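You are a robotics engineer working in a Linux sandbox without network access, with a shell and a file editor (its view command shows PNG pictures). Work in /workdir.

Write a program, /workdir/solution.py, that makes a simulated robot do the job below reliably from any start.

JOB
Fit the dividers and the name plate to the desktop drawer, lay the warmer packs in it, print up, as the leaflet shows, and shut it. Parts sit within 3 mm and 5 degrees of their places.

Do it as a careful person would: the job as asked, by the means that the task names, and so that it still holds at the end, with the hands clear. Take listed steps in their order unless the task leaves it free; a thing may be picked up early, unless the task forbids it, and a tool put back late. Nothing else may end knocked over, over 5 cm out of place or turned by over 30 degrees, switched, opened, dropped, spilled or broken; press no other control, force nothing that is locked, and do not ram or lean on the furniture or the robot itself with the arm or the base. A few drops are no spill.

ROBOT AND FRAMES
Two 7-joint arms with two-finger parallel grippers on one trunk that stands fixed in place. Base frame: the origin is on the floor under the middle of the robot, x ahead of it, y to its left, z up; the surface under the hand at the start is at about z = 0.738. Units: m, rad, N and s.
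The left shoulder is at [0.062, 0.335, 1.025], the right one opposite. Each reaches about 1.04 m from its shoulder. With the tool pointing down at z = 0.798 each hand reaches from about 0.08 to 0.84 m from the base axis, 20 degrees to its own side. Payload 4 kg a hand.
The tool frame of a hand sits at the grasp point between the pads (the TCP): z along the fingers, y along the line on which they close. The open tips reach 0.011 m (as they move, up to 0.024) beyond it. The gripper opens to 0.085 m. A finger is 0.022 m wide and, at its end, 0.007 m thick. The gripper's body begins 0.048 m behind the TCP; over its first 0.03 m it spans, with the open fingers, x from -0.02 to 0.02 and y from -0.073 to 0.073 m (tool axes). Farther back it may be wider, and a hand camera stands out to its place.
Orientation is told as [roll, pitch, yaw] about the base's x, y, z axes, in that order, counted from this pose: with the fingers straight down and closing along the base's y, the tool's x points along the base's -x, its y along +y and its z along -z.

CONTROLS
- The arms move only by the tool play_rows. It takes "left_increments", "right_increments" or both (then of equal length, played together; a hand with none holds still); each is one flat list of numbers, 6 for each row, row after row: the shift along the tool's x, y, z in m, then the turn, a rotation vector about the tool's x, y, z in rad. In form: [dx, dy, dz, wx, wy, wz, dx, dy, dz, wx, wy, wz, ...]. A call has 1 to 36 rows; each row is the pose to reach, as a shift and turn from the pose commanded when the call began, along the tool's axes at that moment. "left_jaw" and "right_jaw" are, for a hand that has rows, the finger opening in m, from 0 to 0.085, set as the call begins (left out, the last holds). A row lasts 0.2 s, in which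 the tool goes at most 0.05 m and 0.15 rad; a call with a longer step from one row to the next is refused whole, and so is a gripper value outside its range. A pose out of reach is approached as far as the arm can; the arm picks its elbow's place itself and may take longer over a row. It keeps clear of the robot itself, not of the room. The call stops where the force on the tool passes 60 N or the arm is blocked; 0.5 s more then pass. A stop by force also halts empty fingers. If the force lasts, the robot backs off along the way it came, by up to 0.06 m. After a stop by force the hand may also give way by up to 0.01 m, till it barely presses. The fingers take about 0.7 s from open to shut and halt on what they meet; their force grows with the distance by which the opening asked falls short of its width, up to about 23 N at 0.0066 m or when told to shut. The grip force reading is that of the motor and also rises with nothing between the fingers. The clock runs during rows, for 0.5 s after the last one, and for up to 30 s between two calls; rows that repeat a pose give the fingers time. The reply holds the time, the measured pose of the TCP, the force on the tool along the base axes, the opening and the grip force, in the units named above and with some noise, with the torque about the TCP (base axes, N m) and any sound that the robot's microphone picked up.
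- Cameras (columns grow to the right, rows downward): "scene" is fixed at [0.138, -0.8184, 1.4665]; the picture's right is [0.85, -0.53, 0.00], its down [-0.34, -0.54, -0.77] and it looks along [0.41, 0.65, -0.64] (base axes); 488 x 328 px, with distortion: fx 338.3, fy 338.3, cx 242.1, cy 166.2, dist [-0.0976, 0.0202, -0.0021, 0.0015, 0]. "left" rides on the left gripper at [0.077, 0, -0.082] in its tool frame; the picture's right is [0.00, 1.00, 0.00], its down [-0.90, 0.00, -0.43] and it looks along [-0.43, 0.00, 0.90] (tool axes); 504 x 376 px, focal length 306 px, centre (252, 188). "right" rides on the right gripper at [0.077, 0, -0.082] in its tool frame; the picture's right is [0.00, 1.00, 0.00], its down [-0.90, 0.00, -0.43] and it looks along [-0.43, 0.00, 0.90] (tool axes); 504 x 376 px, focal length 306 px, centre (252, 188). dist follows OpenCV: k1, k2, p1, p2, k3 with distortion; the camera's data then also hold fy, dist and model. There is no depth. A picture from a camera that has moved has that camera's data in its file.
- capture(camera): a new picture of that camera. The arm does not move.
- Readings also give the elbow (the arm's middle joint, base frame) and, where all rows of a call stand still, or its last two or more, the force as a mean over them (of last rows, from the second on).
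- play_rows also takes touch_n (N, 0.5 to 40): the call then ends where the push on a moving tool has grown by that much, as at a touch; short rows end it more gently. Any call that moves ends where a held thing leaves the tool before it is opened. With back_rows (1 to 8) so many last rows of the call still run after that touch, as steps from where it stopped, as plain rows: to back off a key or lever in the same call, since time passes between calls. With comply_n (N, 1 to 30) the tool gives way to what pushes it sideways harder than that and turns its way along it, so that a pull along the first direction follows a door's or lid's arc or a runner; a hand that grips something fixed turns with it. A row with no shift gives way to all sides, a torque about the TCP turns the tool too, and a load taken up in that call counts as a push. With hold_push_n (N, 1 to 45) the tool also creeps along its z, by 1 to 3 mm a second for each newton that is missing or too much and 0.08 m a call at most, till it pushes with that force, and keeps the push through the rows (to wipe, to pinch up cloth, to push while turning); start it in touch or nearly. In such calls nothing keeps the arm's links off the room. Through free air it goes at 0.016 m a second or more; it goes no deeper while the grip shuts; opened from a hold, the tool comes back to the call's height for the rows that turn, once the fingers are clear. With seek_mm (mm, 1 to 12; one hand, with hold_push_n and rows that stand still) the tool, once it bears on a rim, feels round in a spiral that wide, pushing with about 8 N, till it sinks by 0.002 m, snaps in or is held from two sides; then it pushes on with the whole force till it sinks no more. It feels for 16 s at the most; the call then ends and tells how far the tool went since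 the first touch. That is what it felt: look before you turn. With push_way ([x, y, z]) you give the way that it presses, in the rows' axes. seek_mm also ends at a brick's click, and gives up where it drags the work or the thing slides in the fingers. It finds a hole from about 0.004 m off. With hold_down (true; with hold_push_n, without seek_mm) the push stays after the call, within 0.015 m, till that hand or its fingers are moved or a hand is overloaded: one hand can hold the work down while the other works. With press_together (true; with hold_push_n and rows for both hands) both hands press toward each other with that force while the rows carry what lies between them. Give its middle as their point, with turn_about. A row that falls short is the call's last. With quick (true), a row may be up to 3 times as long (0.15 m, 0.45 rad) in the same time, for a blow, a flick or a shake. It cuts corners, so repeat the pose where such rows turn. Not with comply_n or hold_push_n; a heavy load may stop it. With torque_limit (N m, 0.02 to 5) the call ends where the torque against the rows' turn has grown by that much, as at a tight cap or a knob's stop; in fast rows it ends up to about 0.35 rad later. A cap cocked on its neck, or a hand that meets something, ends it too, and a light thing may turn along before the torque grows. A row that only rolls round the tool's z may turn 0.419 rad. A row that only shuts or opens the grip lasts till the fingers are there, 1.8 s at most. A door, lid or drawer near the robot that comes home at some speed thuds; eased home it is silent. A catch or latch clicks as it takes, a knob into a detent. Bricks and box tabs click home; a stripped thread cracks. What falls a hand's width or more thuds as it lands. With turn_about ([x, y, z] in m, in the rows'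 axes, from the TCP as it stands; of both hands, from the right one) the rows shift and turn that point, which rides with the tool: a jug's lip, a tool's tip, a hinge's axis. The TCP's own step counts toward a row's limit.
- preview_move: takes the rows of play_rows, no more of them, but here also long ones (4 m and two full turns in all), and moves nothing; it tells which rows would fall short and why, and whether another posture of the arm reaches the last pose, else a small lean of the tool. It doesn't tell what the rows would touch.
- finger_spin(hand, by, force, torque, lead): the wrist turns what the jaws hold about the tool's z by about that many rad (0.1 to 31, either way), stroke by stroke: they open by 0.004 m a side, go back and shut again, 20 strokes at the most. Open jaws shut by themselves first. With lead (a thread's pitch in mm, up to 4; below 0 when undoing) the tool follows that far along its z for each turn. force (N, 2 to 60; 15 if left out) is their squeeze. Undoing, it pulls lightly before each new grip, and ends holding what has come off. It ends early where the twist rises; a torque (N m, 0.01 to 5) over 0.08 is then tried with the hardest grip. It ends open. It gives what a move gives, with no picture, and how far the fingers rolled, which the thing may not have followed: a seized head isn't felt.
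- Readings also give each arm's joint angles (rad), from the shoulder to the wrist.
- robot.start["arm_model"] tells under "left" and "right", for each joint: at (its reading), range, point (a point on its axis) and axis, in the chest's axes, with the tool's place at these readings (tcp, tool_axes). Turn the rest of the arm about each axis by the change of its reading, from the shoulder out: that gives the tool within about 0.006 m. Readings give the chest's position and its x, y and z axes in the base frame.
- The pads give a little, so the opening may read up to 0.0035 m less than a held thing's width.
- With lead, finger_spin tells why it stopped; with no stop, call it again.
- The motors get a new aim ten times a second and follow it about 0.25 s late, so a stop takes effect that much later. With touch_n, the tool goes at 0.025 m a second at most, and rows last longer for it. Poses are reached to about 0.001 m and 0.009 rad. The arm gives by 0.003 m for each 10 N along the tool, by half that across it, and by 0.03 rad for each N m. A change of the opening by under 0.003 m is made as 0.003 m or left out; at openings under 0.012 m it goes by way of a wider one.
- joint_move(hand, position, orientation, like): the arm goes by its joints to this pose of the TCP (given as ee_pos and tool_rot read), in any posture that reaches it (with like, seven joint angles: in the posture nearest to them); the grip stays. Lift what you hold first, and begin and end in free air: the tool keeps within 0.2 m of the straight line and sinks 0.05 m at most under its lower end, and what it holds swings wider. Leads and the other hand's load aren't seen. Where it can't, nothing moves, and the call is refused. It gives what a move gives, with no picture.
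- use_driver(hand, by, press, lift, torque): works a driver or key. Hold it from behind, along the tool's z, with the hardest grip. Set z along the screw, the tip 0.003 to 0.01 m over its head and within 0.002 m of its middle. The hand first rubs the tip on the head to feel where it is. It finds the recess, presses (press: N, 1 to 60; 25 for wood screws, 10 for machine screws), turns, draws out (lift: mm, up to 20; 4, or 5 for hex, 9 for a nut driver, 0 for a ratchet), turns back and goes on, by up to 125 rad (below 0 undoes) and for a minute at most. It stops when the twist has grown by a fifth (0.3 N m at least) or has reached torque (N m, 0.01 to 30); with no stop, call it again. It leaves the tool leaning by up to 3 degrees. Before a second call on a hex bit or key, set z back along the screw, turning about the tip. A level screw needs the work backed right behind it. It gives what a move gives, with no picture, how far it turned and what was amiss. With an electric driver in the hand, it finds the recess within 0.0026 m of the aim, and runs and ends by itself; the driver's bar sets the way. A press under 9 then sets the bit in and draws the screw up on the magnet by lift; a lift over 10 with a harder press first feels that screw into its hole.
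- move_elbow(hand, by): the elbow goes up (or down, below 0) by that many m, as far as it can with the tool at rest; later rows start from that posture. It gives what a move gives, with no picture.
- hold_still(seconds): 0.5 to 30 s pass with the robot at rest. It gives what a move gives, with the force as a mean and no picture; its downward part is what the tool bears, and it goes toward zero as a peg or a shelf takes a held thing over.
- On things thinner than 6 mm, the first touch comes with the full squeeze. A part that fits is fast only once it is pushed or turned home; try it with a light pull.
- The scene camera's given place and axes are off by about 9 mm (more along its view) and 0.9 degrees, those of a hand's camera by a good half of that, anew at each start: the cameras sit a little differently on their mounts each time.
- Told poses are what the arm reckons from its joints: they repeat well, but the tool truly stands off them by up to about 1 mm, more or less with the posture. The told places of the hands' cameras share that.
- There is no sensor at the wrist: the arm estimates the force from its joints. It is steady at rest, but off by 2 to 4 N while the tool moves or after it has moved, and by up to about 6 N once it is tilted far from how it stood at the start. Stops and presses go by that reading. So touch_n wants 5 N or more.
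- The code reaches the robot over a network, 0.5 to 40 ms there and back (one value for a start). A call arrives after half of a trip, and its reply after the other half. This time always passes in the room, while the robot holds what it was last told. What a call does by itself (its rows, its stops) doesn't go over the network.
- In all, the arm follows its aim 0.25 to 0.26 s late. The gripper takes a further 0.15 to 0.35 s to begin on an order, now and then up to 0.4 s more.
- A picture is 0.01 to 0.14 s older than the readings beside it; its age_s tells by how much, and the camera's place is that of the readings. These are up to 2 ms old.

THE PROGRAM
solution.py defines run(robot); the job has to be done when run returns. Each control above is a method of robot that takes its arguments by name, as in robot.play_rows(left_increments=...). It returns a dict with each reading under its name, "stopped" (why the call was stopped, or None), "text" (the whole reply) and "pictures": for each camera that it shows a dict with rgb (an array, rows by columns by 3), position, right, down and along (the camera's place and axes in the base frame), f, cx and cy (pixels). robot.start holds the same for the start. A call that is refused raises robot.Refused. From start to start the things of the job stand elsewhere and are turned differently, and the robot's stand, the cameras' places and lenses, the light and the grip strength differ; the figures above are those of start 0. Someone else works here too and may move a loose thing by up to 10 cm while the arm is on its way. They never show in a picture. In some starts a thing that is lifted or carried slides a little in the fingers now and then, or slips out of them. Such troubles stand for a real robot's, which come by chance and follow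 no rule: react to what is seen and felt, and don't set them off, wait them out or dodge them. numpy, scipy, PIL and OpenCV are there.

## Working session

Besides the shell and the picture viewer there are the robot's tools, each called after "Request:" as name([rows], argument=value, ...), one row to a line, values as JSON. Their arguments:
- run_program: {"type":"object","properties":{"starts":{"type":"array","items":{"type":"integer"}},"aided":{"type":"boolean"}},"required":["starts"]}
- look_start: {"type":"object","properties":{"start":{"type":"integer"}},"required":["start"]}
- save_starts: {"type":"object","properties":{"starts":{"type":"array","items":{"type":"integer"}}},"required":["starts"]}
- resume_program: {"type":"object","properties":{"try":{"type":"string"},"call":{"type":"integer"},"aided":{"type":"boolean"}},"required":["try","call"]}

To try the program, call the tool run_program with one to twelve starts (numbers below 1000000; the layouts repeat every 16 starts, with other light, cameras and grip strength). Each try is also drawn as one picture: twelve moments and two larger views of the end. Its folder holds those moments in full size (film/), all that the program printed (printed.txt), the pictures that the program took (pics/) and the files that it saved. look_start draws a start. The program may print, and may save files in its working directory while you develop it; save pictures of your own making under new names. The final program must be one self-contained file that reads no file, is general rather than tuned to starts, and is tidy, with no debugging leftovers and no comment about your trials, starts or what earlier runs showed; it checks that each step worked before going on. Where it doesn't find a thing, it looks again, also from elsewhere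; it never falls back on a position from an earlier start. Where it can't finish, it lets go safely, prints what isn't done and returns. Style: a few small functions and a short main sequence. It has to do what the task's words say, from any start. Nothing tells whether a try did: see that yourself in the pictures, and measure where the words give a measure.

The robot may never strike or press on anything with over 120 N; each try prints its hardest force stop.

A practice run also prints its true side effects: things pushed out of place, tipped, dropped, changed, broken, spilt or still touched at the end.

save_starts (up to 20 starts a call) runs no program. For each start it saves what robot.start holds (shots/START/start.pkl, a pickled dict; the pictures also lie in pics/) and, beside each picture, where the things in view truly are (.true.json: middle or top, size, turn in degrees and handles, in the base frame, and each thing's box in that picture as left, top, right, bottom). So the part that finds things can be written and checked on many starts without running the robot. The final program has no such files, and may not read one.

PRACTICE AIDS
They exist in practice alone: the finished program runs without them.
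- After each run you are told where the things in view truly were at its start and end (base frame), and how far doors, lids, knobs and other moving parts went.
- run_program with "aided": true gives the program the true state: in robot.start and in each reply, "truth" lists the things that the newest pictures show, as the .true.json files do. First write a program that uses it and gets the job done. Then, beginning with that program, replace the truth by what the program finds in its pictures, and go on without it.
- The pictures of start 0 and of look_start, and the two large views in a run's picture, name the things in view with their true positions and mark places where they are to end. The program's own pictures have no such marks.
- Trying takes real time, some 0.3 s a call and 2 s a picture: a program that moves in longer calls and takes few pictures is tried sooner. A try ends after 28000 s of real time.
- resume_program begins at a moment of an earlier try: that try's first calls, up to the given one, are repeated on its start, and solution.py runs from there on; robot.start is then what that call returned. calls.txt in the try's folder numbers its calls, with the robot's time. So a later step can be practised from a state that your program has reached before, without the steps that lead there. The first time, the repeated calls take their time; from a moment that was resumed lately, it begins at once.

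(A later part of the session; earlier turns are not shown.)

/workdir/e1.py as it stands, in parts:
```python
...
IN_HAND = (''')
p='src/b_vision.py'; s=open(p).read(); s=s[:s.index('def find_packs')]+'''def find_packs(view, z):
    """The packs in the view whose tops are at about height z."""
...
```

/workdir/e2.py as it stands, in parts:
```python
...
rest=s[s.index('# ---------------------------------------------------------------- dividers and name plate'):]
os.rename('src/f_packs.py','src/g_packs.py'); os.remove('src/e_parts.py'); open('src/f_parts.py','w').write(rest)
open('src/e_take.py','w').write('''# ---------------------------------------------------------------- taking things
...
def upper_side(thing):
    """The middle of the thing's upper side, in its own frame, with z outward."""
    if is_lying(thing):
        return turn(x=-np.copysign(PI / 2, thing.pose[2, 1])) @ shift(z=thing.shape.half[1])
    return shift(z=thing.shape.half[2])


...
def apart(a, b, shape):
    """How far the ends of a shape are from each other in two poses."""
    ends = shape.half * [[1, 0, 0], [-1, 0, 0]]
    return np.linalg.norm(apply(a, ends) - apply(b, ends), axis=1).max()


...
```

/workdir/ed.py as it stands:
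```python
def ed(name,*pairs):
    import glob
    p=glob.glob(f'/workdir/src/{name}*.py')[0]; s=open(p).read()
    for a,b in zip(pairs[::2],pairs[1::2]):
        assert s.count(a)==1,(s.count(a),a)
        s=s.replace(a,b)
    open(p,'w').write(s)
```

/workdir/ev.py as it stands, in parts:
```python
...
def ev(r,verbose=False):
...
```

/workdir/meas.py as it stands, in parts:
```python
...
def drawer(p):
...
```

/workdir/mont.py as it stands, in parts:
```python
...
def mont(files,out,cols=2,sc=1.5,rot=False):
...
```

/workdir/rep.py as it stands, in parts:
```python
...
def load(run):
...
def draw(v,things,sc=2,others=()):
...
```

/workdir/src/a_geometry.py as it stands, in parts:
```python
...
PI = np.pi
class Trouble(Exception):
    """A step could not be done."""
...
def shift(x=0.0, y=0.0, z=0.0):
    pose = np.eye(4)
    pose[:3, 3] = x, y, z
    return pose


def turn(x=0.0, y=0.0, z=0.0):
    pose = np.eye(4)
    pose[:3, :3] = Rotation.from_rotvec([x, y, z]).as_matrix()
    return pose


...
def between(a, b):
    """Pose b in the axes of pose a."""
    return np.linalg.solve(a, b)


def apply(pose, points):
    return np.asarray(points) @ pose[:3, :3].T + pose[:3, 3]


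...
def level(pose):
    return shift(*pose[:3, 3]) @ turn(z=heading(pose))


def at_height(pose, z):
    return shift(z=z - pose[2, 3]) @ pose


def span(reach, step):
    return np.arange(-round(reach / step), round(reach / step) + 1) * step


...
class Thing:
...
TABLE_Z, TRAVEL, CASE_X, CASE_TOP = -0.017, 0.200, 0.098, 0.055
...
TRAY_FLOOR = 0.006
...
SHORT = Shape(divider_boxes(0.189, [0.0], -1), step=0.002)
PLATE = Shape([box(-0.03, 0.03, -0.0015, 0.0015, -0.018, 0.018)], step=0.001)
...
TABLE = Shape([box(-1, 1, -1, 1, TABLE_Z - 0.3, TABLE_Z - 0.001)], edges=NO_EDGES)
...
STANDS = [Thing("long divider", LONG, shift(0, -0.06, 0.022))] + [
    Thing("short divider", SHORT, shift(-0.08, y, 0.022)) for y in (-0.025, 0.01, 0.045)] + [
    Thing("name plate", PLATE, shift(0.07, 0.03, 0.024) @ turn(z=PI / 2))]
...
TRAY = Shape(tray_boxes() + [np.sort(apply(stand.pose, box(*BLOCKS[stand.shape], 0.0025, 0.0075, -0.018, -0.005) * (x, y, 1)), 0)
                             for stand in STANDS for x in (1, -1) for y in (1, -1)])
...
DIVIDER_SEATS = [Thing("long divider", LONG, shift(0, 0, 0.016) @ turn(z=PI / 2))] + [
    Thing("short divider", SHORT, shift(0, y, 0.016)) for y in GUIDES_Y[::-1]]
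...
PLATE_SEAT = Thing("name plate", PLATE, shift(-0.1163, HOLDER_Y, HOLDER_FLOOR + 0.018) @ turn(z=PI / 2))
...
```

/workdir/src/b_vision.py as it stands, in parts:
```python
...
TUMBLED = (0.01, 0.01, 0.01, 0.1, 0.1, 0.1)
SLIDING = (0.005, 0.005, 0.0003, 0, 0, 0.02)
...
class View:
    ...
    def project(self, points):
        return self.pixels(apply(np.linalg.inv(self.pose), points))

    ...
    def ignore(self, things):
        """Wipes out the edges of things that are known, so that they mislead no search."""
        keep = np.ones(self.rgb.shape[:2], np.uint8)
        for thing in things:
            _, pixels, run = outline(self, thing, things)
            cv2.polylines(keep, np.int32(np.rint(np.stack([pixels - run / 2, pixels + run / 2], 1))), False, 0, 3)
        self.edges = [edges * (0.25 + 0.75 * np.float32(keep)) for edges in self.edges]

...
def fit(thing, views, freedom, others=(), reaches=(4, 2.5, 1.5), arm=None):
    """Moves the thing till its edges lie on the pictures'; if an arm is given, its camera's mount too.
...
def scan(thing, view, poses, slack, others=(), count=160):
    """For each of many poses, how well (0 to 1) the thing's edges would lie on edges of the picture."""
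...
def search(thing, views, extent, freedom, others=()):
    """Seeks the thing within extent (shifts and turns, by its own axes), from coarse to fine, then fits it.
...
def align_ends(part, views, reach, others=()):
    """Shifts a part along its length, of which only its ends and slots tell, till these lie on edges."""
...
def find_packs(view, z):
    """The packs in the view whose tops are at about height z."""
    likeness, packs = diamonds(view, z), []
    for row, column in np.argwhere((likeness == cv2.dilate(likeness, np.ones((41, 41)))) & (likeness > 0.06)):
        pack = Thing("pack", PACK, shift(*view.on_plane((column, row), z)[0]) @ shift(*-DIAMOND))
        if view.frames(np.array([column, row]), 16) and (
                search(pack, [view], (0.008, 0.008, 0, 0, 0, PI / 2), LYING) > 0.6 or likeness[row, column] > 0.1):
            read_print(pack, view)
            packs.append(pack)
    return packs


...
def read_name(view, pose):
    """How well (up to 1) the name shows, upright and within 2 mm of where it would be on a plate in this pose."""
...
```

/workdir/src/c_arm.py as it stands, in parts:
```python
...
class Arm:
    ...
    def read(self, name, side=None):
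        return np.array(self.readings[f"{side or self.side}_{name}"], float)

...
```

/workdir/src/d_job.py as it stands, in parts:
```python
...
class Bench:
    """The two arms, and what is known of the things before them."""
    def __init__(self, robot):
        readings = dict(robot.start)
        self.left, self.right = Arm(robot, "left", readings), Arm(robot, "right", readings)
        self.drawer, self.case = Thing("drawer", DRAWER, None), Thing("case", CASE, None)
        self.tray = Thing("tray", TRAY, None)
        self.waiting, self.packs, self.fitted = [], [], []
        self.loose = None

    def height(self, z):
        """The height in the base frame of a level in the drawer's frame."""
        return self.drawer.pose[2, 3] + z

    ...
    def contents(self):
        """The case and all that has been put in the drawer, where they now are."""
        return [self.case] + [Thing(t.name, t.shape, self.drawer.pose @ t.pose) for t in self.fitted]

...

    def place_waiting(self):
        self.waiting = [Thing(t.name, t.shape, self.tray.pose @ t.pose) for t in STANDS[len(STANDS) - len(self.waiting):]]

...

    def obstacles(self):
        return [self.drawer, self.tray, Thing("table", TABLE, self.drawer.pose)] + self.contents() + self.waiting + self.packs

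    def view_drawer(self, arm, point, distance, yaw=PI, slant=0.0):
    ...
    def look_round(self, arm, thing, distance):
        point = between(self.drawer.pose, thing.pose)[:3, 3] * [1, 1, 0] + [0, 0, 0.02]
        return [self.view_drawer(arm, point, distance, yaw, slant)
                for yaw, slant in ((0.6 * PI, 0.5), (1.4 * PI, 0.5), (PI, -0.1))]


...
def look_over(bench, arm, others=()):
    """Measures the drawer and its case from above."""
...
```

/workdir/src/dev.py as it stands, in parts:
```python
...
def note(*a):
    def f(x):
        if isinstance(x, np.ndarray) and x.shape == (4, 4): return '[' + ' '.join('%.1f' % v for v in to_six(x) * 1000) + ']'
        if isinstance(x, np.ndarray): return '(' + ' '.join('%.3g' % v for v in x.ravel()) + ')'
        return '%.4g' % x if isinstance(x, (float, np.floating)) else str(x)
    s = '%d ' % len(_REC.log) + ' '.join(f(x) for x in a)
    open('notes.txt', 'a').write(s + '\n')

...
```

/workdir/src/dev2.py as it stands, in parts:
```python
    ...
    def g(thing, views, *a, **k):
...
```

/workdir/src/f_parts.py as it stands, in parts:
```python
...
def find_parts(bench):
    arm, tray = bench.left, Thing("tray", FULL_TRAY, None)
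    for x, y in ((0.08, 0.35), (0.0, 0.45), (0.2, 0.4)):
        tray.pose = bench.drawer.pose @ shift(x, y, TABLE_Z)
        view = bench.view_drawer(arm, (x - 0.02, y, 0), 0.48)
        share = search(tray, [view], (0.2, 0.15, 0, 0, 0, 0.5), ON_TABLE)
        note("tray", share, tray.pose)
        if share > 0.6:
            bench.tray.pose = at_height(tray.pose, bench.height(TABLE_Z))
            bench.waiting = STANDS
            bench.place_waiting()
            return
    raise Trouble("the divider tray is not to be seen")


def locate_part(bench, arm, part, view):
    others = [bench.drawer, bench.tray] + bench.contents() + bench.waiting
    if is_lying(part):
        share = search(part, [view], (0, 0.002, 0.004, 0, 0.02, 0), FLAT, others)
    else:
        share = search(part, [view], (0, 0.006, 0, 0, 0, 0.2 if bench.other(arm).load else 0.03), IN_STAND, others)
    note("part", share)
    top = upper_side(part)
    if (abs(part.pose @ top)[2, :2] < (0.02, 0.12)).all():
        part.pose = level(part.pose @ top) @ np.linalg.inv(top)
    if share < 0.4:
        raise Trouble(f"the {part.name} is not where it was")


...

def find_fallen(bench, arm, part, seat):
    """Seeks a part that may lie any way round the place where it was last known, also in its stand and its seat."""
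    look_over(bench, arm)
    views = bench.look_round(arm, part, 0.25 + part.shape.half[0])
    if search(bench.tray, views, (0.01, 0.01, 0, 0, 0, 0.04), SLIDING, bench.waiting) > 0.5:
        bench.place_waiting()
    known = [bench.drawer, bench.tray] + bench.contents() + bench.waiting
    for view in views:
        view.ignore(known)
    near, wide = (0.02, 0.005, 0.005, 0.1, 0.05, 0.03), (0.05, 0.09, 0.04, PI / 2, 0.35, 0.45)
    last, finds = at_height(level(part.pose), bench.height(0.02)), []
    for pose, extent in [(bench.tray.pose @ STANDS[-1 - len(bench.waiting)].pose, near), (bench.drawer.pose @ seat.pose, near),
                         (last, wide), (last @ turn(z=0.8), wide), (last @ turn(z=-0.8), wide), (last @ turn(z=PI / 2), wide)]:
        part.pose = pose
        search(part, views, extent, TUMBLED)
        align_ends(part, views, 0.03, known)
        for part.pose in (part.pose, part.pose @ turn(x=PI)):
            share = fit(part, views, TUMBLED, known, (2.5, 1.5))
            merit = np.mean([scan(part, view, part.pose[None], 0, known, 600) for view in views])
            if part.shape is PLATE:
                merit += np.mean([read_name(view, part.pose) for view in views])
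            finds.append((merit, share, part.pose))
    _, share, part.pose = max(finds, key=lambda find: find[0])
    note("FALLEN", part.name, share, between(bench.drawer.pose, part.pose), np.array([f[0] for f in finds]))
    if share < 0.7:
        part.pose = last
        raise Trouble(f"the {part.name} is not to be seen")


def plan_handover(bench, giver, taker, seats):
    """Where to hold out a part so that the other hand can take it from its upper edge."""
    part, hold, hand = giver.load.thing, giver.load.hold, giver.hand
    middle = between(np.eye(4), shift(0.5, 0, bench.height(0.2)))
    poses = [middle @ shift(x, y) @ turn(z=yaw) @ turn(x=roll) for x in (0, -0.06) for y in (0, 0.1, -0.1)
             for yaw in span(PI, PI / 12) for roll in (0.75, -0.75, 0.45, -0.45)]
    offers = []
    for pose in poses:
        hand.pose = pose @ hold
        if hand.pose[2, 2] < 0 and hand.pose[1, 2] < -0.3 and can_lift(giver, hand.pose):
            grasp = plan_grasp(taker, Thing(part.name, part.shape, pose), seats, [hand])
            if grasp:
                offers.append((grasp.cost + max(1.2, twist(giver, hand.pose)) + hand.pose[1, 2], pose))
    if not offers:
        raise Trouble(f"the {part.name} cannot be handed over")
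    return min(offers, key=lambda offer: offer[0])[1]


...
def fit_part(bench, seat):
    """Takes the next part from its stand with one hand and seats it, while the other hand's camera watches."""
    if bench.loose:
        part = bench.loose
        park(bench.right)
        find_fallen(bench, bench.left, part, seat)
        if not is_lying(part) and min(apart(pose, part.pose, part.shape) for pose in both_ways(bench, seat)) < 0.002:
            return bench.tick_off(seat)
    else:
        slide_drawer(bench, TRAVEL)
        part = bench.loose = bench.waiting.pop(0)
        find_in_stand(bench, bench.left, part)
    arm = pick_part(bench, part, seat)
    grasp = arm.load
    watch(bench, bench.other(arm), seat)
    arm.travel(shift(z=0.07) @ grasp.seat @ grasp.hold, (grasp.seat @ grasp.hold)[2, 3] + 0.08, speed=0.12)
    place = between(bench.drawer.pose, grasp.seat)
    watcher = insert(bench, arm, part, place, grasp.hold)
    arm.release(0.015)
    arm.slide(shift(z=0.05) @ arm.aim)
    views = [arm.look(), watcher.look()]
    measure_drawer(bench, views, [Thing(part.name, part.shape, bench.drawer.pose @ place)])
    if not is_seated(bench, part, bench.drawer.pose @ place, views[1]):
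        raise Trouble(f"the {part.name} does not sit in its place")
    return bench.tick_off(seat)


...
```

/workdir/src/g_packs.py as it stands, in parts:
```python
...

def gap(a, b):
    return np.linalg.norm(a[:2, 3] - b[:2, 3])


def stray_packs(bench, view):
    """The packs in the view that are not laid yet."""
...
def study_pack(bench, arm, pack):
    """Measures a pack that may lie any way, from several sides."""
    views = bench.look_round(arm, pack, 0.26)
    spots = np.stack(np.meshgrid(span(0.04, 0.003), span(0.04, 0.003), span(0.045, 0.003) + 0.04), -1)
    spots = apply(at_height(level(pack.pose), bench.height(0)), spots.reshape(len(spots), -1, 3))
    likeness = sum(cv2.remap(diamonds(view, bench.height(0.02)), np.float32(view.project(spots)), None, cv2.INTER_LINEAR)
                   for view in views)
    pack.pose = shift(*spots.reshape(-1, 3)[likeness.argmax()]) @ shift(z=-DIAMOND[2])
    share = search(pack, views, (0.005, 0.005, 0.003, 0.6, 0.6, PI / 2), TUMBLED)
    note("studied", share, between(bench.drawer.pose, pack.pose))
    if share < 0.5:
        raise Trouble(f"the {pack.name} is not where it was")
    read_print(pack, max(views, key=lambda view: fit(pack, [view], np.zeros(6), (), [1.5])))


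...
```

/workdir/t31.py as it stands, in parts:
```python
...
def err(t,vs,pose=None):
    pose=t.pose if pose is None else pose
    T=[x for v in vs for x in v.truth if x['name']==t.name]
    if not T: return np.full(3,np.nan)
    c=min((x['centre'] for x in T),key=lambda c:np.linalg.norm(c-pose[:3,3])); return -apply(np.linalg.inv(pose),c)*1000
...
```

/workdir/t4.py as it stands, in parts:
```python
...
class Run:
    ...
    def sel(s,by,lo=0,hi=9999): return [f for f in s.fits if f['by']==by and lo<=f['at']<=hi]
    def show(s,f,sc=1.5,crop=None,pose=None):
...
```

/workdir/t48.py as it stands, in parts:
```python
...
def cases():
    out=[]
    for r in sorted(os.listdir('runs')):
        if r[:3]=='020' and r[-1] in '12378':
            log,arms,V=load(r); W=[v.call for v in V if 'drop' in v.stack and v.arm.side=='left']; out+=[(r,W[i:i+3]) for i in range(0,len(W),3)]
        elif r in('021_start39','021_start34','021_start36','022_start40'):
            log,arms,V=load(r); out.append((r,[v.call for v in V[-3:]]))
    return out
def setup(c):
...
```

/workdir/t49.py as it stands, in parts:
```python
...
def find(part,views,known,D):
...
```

```bash
cd /workdir && cat > l.sh <<'E'
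d=runs/$(ls runs | tail -1); cut -c1-170 $d/notes.txt | grep -v "calibrated\|measure drawer\| opening\| side " | head -${1:-60}; python ev.py | grep -v RETRY
E
sh l.sh
```

```text
13 FALLEN short divider 0.5962 [-11.8 216.2 -22.3 1936.5 73.8 -63.3] (0.201 0.227 0.0145 0.0195 0.516 0.471 0.524 0.525 0.442 0.46 0.391 0.377)
13 RETRY fit_part the short divider is not to be seen
21 FALLEN short divider 0.8264 [-11.1 213.0 -14.0 1600.6 -26.3 -22.2] (0.243 0.243 0.0134 0.0177 0.575 0.562 0.483 0.513 0.58 0.565 0.335 0.331)
21 drag short divider [-11.1 213.0 -14.0 1600.6 -26.3 -22.2] [-56.1 214.4 -14.0 1600.6 -26.3 -22.2]
24 drag touch [-0.2 -0.3 0.3 0.0 0.0 2.5] [-0.2 -0.3 0.3 0.0 0.0 2.5] (-0.1 0 0.1)
25 dragged [1.2 -1.6 0.4 5.0 0.0 2.5] (3.5 0.8 4.8)
26 RETRY fit_part the fingers cannot get at the short divider
38 FALLEN short divider 0.4609 [-190.6 189.3 -25.3 1835.5 -1608.4 23.3] (0.23 0.223 0.0129 0.0126 0.449 0.478 0.402 0.393 0.567 0.618 0.604 0.596)
38 RETRY fit_part the short divider is not to be seen
46 FALLEN short divider 0.3645 [-202.3 142.6 -53.9 -725.5 46.9 -1388.3] (0.22 0.213 0.0151 0.0161 0.36 0.366 0.652 0.636 0.739 0.728 0.578 0.569)
46 RETRY fit_part the short divider is not to be seen
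54 FALLEN short divider 0.6471 [-205.7 192.9 -55.4 -989.9 -305.5 -1228.9] (0.205 0.211 0.00685 0.0124 0.427 0.443 0.616 0.603 0.701 0.692 0.647 0.637)
54 RETRY fit_part the short divider is not to be seen
62 FALLEN short divider 0.3635 [-165.9 274.1 15.6 871.6 -170.6 1276.2] (0.235 0.228 0.0185 0.0222 0.421 0.441 0.678 0.646 0.671 0.639 0.645 0.575)
62 RETRY fit_part the short divider is not to be seen
023_start40 calls 69 placed 2 worst short divider [0.7 0.6 0.1] yaw 0 tilt 0 open 0.2000
   0 : slip
   23 pick_part>drag_clear>slide: touch
    P: Stopped: the short divider is not to be seen. Not done: fit the short divider, fit the short divider
```

```bash
cd /workdir && cat > t50.py <<'E'
from t31 import *
R=Run('023_start40'); F=[f for f in R.sel('find_fallen') if f['before'][0]=='tray']
ims=[]
for f in (F[0],F[2]): ims+=R.show(f,1); print(f['share'])
mont(ims,'my/c5.png',3,1)
E
python t50.py
```

```text
0.7083641746854182
0.7062652563059398
```

View /workdir/my/c5.png

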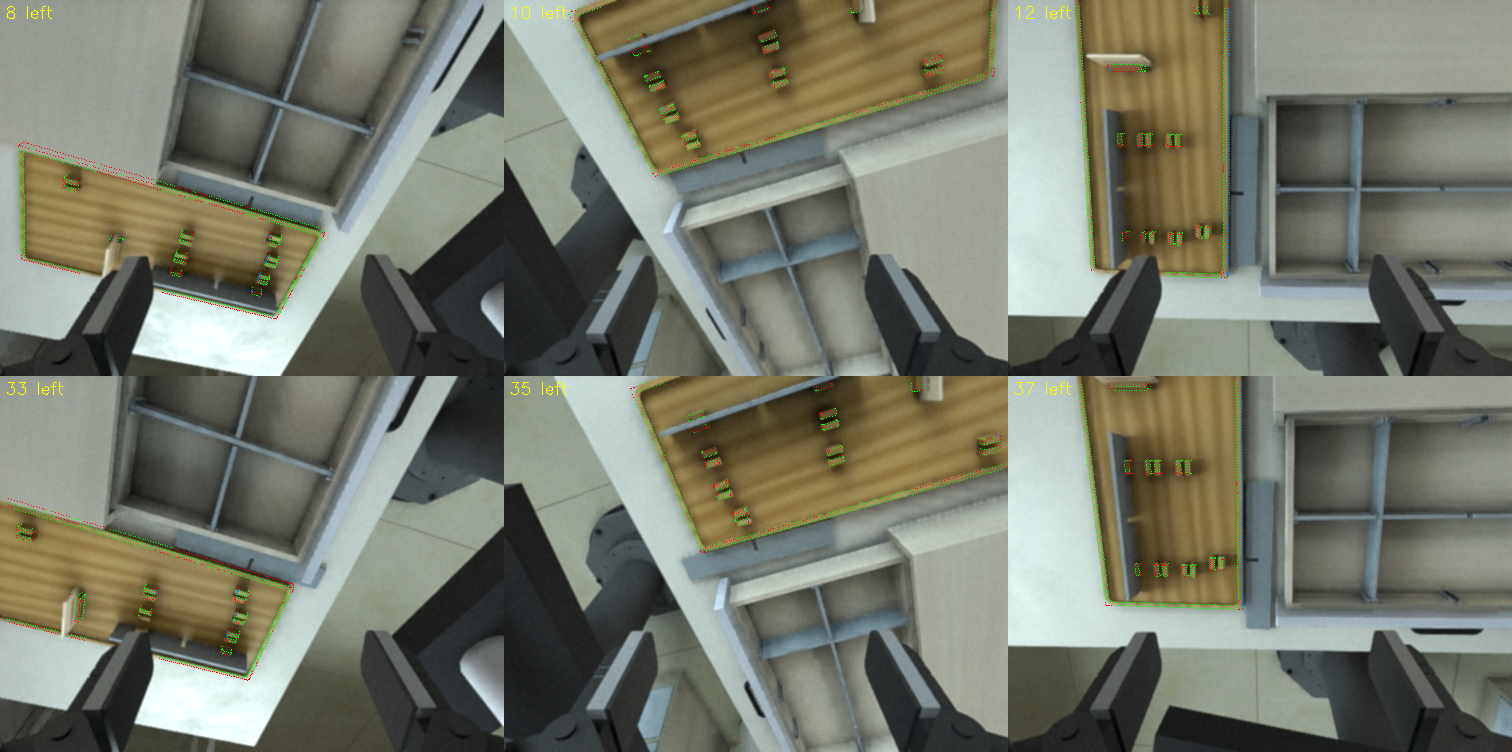

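```bash
cd /workdir && cat > e3.py <<'E'
from ed import ed
p='src/f_parts.py'; s=open(p).read()
a=s.index('def find_fallen'); b=s.index('def plan_handover')
s=s[:a]+'''def guesses(bench, part, seat):
    """Poses that a lost part may have come to, each with the extent of a search round it."""
    near, flat, wide = (0.02, 0.005, 0.005, 0.1, 0.05, 0.03), (0.06, 0, 0.1, 0, 0.4, 0), (0.05, 0.09, 0.04, PI / 2, 0.35, 0.45)
    for pose in (bench.tray.pose @ STANDS[-1 - len(bench.waiting)].pose, bench.drawer.pose @ seat.pose, part.pose):
        yield pose, near
    for yaw in (0, 0.8, -0.8, PI / 2):
        last = level(part.pose) @ turn(z=yaw)
        yield at_height(last, bench.height(0.02)), wide
        for floor in (TABLE_Z, TABLE_Z + TRAY_FLOOR, 0, 0.02, 0.033):
            yield at_height(last, bench.height(floor) + part.shape.half[1]) @ turn(x=PI / 2), flat


def find_fallen(bench, arm, part, seat):
    """Seeks a part that may lie any way, from several sides."""
    views = bench.look_round(arm, part, 0.25 + part.shape.half[0])
    tray = Thing("tray", TRAY, bench.tray.pose)
    if gap(tray.pose, part.pose) < 0.2 and search(tray, views, (0.01, 0.01, 0, 0, 0, 0.04), SLIDING, bench.known()) > 0.5:
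        bench.place_tray(tray.pose)
    known, finds = bench.known(), []
    for view in views:
        view.ignore(known)
    for pose, extent in guesses(bench, part, seat):
        found = Thing(part.name, part.shape, pose)
        search(found, views, extent, np.sign(extent) * TUMBLED)
        align_ends(found, views, 0.03, known)
        share = fit(found, views, TUMBLED, known, (2.5, 1.5))
        if apply(found.pose, part.shape.points)[:, 2].min() > bench.height(TABLE_Z - 0.004):
            finds += [(share + np.mean([likeness(found, way_up, view, known) for view in views]), share, way_up)
                      for way_up in (found.pose, found.pose @ turn(x=PI))]
    merit, share, pose = max(finds, key=lambda find: find[0], default=(0, 0, None))
    note("FALLEN", part.name, merit, share, between(bench.drawer.pose, pose), "next", max([f[0] for f in finds if apart(f[2], pose, part.shape) > 0.004 and apart(f[2] @ turn(z=PI), pose, part.shape) > 0.004] + [0]))
    if merit < 1.15:
        raise Trouble(f"the {part.name} is not to be seen")
    part.pose = settled(Thing(part.name, part.shape, pose))


'''+s[b:]
open(p,'w').write(s)
ed('f_','''    top = upper_side(part)
    if (abs(part.pose @ top)[2, :2] < (0.02, 0.12)).all():
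        part.pose = level(part.pose @ top) @ np.linalg.inv(top)
''','''    part.pose = settled(part)
''','''def locate_part(bench, arm, part, view):
    others = [bench.drawer, bench.tray] + bench.contents() + bench.waiting
''','''def settled(part):
    """The part's pose without a slant that is too slight to be more than an error of measurement."""
    top = upper_side(part)
    slight = (abs(part.pose @ top)[2, :2] < (0.0015 / part.shape.half[0], 0.12)).all()
    return level(part.pose @ top) @ np.linalg.inv(top) if slight else part.pose


def locate_part(bench, arm, part, view):
    others = bench.known()
''','''            bench.tray.pose = at_height(tray.pose, bench.height(TABLE_Z))
            bench.waiting = STANDS
            bench.place_waiting()
''','''            bench.place_tray(at_height(tray.pose, bench.height(TABLE_Z)))
''','''        find_fallen(bench, bench.left''','''        look_over(bench, bench.left)
        find_fallen(bench, bench.left''')
ed('d_','''    def place_waiting(self):
        self.waiting = [Thing(t.name, t.shape, self.tray.pose @ t.pose)''','''    def place_tray(self, pose):
        self.tray.pose = pose
        self.waiting = [Thing(t.name, t.shape, pose @ t.pose)''','self.waiting, self.packs, self.fitted = [], [], []','self.waiting, self.packs, self.fitted = STANDS, [], []',
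'''    def obstacles(self):
        return [self.drawer, self.tray, Thing("table", TABLE, self.drawer.pose)] + self.contents() + self.waiting + self.packs
''','''    def known(self):
        return [self.drawer, self.tray] + self.contents() + self.waiting

    def obstacles(self):
        return self.known() + self.packs + [Thing("table", TABLE, self.drawer.pose)]
''','((0.6 * PI, 0.5), (1.4 * PI, 0.5), (PI, -0.1))','((0.6 * PI, 0.4), (1.4 * PI, 0.4), (PI, -0.1))')
ed('g_','''def gap(a, b):
    return np.linalg.norm(a[:2, 3] - b[:2, 3])


''','','    likeness = sum(','    purple = sum(','[likeness.argmax()]','[purple.argmax()]')
ed('a_','def span(','''def gap(a, b):
    return np.linalg.norm(a[:2, 3] - b[:2, 3])


def span(''')
p='src/b_vision.py'; s=open(p).read().replace('likeness','purple')+'''def likeness(part, pose, view, others):
    """How well the view shows the part in this pose, with its slots or its name the right way up."""
    edges = scan(Thing(part.name, part.shape, pose), view, pose[None], 0, others, 600)[0]
    return (edges + read_name(view, pose)) / 2 if part.shape is PLATE else edges


'''
open(p,'w').write(s)
E
python e3.py; cat > t51.py <<'E'
from t48 import *
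import rep
def nt(*a): NOTE[:]=a
NOTE=[]; rep.note=nt
def fake(part,vs,known,D):
    b=Bench.__new__(Bench); g=lambda n:[t for t in known if t.name==n][0]
    b.drawer,b.case,b.tray=g('drawer'),g('case'),g('tray'); P=[t for t in known if t.name not in('drawer','case','tray')]
    b.waiting=[t for t in P if between(D,t.pose)[1,3]>0.2]; b.fitted=[Thing(t.name,t.shape,between(D,t.pose)) for t in P if t not in b.waiting]
    b.look_round=lambda *a:vs; return b
def one(c):
    if isinstance(c[1],list):
        part,vs,known,D=setup(c); part.pose=part.pose@shift(0.02*(part.shape is SHORT))
    else:
        R=Run(c[0]); F=[f for f in R.sel('find_fallen',c[1],c[1]) if f['before'][0]!='tray']; _,vs,known=R.get(F[1]); D=known[0].pose
        S=[eval(l) for l in open(f'runs/{c[0]}/snaps.txt')]; l=[s for s in S if s[0]<c[1]-1][-1][3]['loose']; part=Thing(l[1],globals()[l[2]],np.array(l[3][1]))
    b=fake(part,vs,known,D); t0=time.time(); ok='ok'
    try: find_fallen(b,None,part,(DIVIDER_SEATS+[PLATE_SEAT])[4-len(b.waiting)])
    except Trouble: ok='NO'
    print(c[0],np.ravel(c[1])[0],'%.0fs'%(time.time()-t0),ok,'%.2f %.2f next %.2f'%(NOTE[2],NOTE[3],NOTE[6]),err(part,vs),'top',between(D,part.pose)[:3,2])
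if __name__=='__main__':
    C=pickle.load(open('my/cases.pkl','rb'))+[('023_start40',k) for k in(13,21,38)] if len(sys.argv)<2 else [(r,k) for r in sorted(os.listdir('runs')) if r[:3] in sys.argv[1:] for k in sorted({f['at'] for f in pickle.load(open(f'runs/{r}/fits.pkl','rb')) if f['by']=='find_fallen'})]
    Pool(2).map(one,C,1)
E
OMP_NUM_THREADS=1 python t51.py
```

```text
020_start1 112 16s ok 1.60 0.96 next 0.95 [-0.73 -0.27 -0.21] top [0. 0. 1.]
020_start2 57 25s ok 1.44 0.91 next 0.88 [ 0.55 -0.53 -0.87] top [-0.26 -0.96 -0.12]
020_start2 117 17s ok 1.52 0.92 next 1.24 [ 1.09 -1.86 -1.9 ] top [-0.39 -0.92  0.  ]
020_start7 87 19s ok 1.61 0.96 next 1.15 [1.12 0.62 0.68] top [-0.05 -1.    0.  ]
020_start7 127 15s ok 1.65 0.94 next 1.11 [0.71 1.36 0.32] top [-0.04 -1.    0.03]
020_start8 106 17s ok 1.62 0.89 next 1.12 [ 0.3  -0.16  0.59] top [ 0.03 -1.    0.  ]
021_start34 438 16s ok 1.75 0.99 next 1.61 [ 0.39 -0.53 -0.37] top [0.99 0.17 0.  ]
021_start39 97 18s ok 1.62 0.89 next 1.24 [-1.55 -1.43  4.26] top [0. 0. 1.]
023_start40 13 19s ok 1.44 0.87 next 1.19 [-0.16  0.29  6.62] top [-0.03 -1.    0.  ]
023_start40 38 17s ok 1.39 0.92 next 1.19 [-0.56 -0.19  0.15] top [-0.03 -1.    0.  ]
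020_start1 131 16s ok 1.73 0.99 next 1.28 [ 0.39  0.49 -0.57] top [0. 0. 1.]
020_start2 77 18s ok 1.27 0.80 next 1.19 [-10.06  48.94 -18.02] top [0.22 0.97 0.1 ]
020_start2 97 17s ok 1.32 0.78 next 1.22 [ 0.07 -0.27  0.03] top [-0.1   0.72 -0.68]
020_start3 140 19s ok 1.36 0.91 next 1.07 [ 0.31  1.25 -0.78] top [-0.13 -0.99  0.  ]
020_start7 107 17s ok 1.59 0.94 next 0.92 [1.2  1.17 0.47] top [ 0.13 -0.99  0.  ]
020_start8 86 17s ok 1.45 0.86 next 1.32 [-0.15  0.69  0.81] top [ 0.06 -1.    0.  ]
020_start8 126 15s ok 1.54 0.95 next 1.35 [0.99 1.02 0.35] top [-0.06 -1.    0.  ]
021_start36 434 16s ok 1.75 1.00 next 1.07 [ 0.41 -0.11 -0.16] top [ 1.   -0.01  0.  ]
022_start40 123 18s ok 1.39 0.84 next 1.16 [0.1  0.08 7.79] top [-0.02 -1.    0.  ]
023_start40 21 18s ok 1.41 0.83 next 1.27 [0.06 0.5  6.8 ] top [-0.03 -1.    0.  ]
```

```bash
cd /workdir && cat > t52.py <<'E'
from t51 import *
part,vs,known,D=setup(('022_start40',[123,125,127])); b=fake(part,vs,known,D); find_fallen(b,None,part,DIVIDER_SEATS[2]); known=b.known(); ims=[]
for dz in (0,-0.0078):
    part.pose=part.pose@shift(z=dz); print(fit(part,vs,TUMBLED,known,(2.5,1.5)),[likeness(part,part.pose,v,known) for v in vs],err(part,vs))
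    for v in vs:
        im=draw(v,[part],2.5,known); c=(v.project(part.pose[:3,3])*2.5).astype(int); ims.append(im[c[1]-200:c[1]+200,c[0]-250:c[0]+250])
mont(ims,'my/c6.png',3,1)
E
OMP_NUM_THREADS=1 python t52.py
```

```text
0.8333333333333334 [np.float32(0.45381138), np.float32(0.49847403), np.float32(0.68998015)] [ 0.09 -0.73  7.59]
0.9362606232294618 [np.float32(0.24341716), np.float32(0.38930365), np.float32(0.6751785)] [ 0.34  0.05 -0.29]
```

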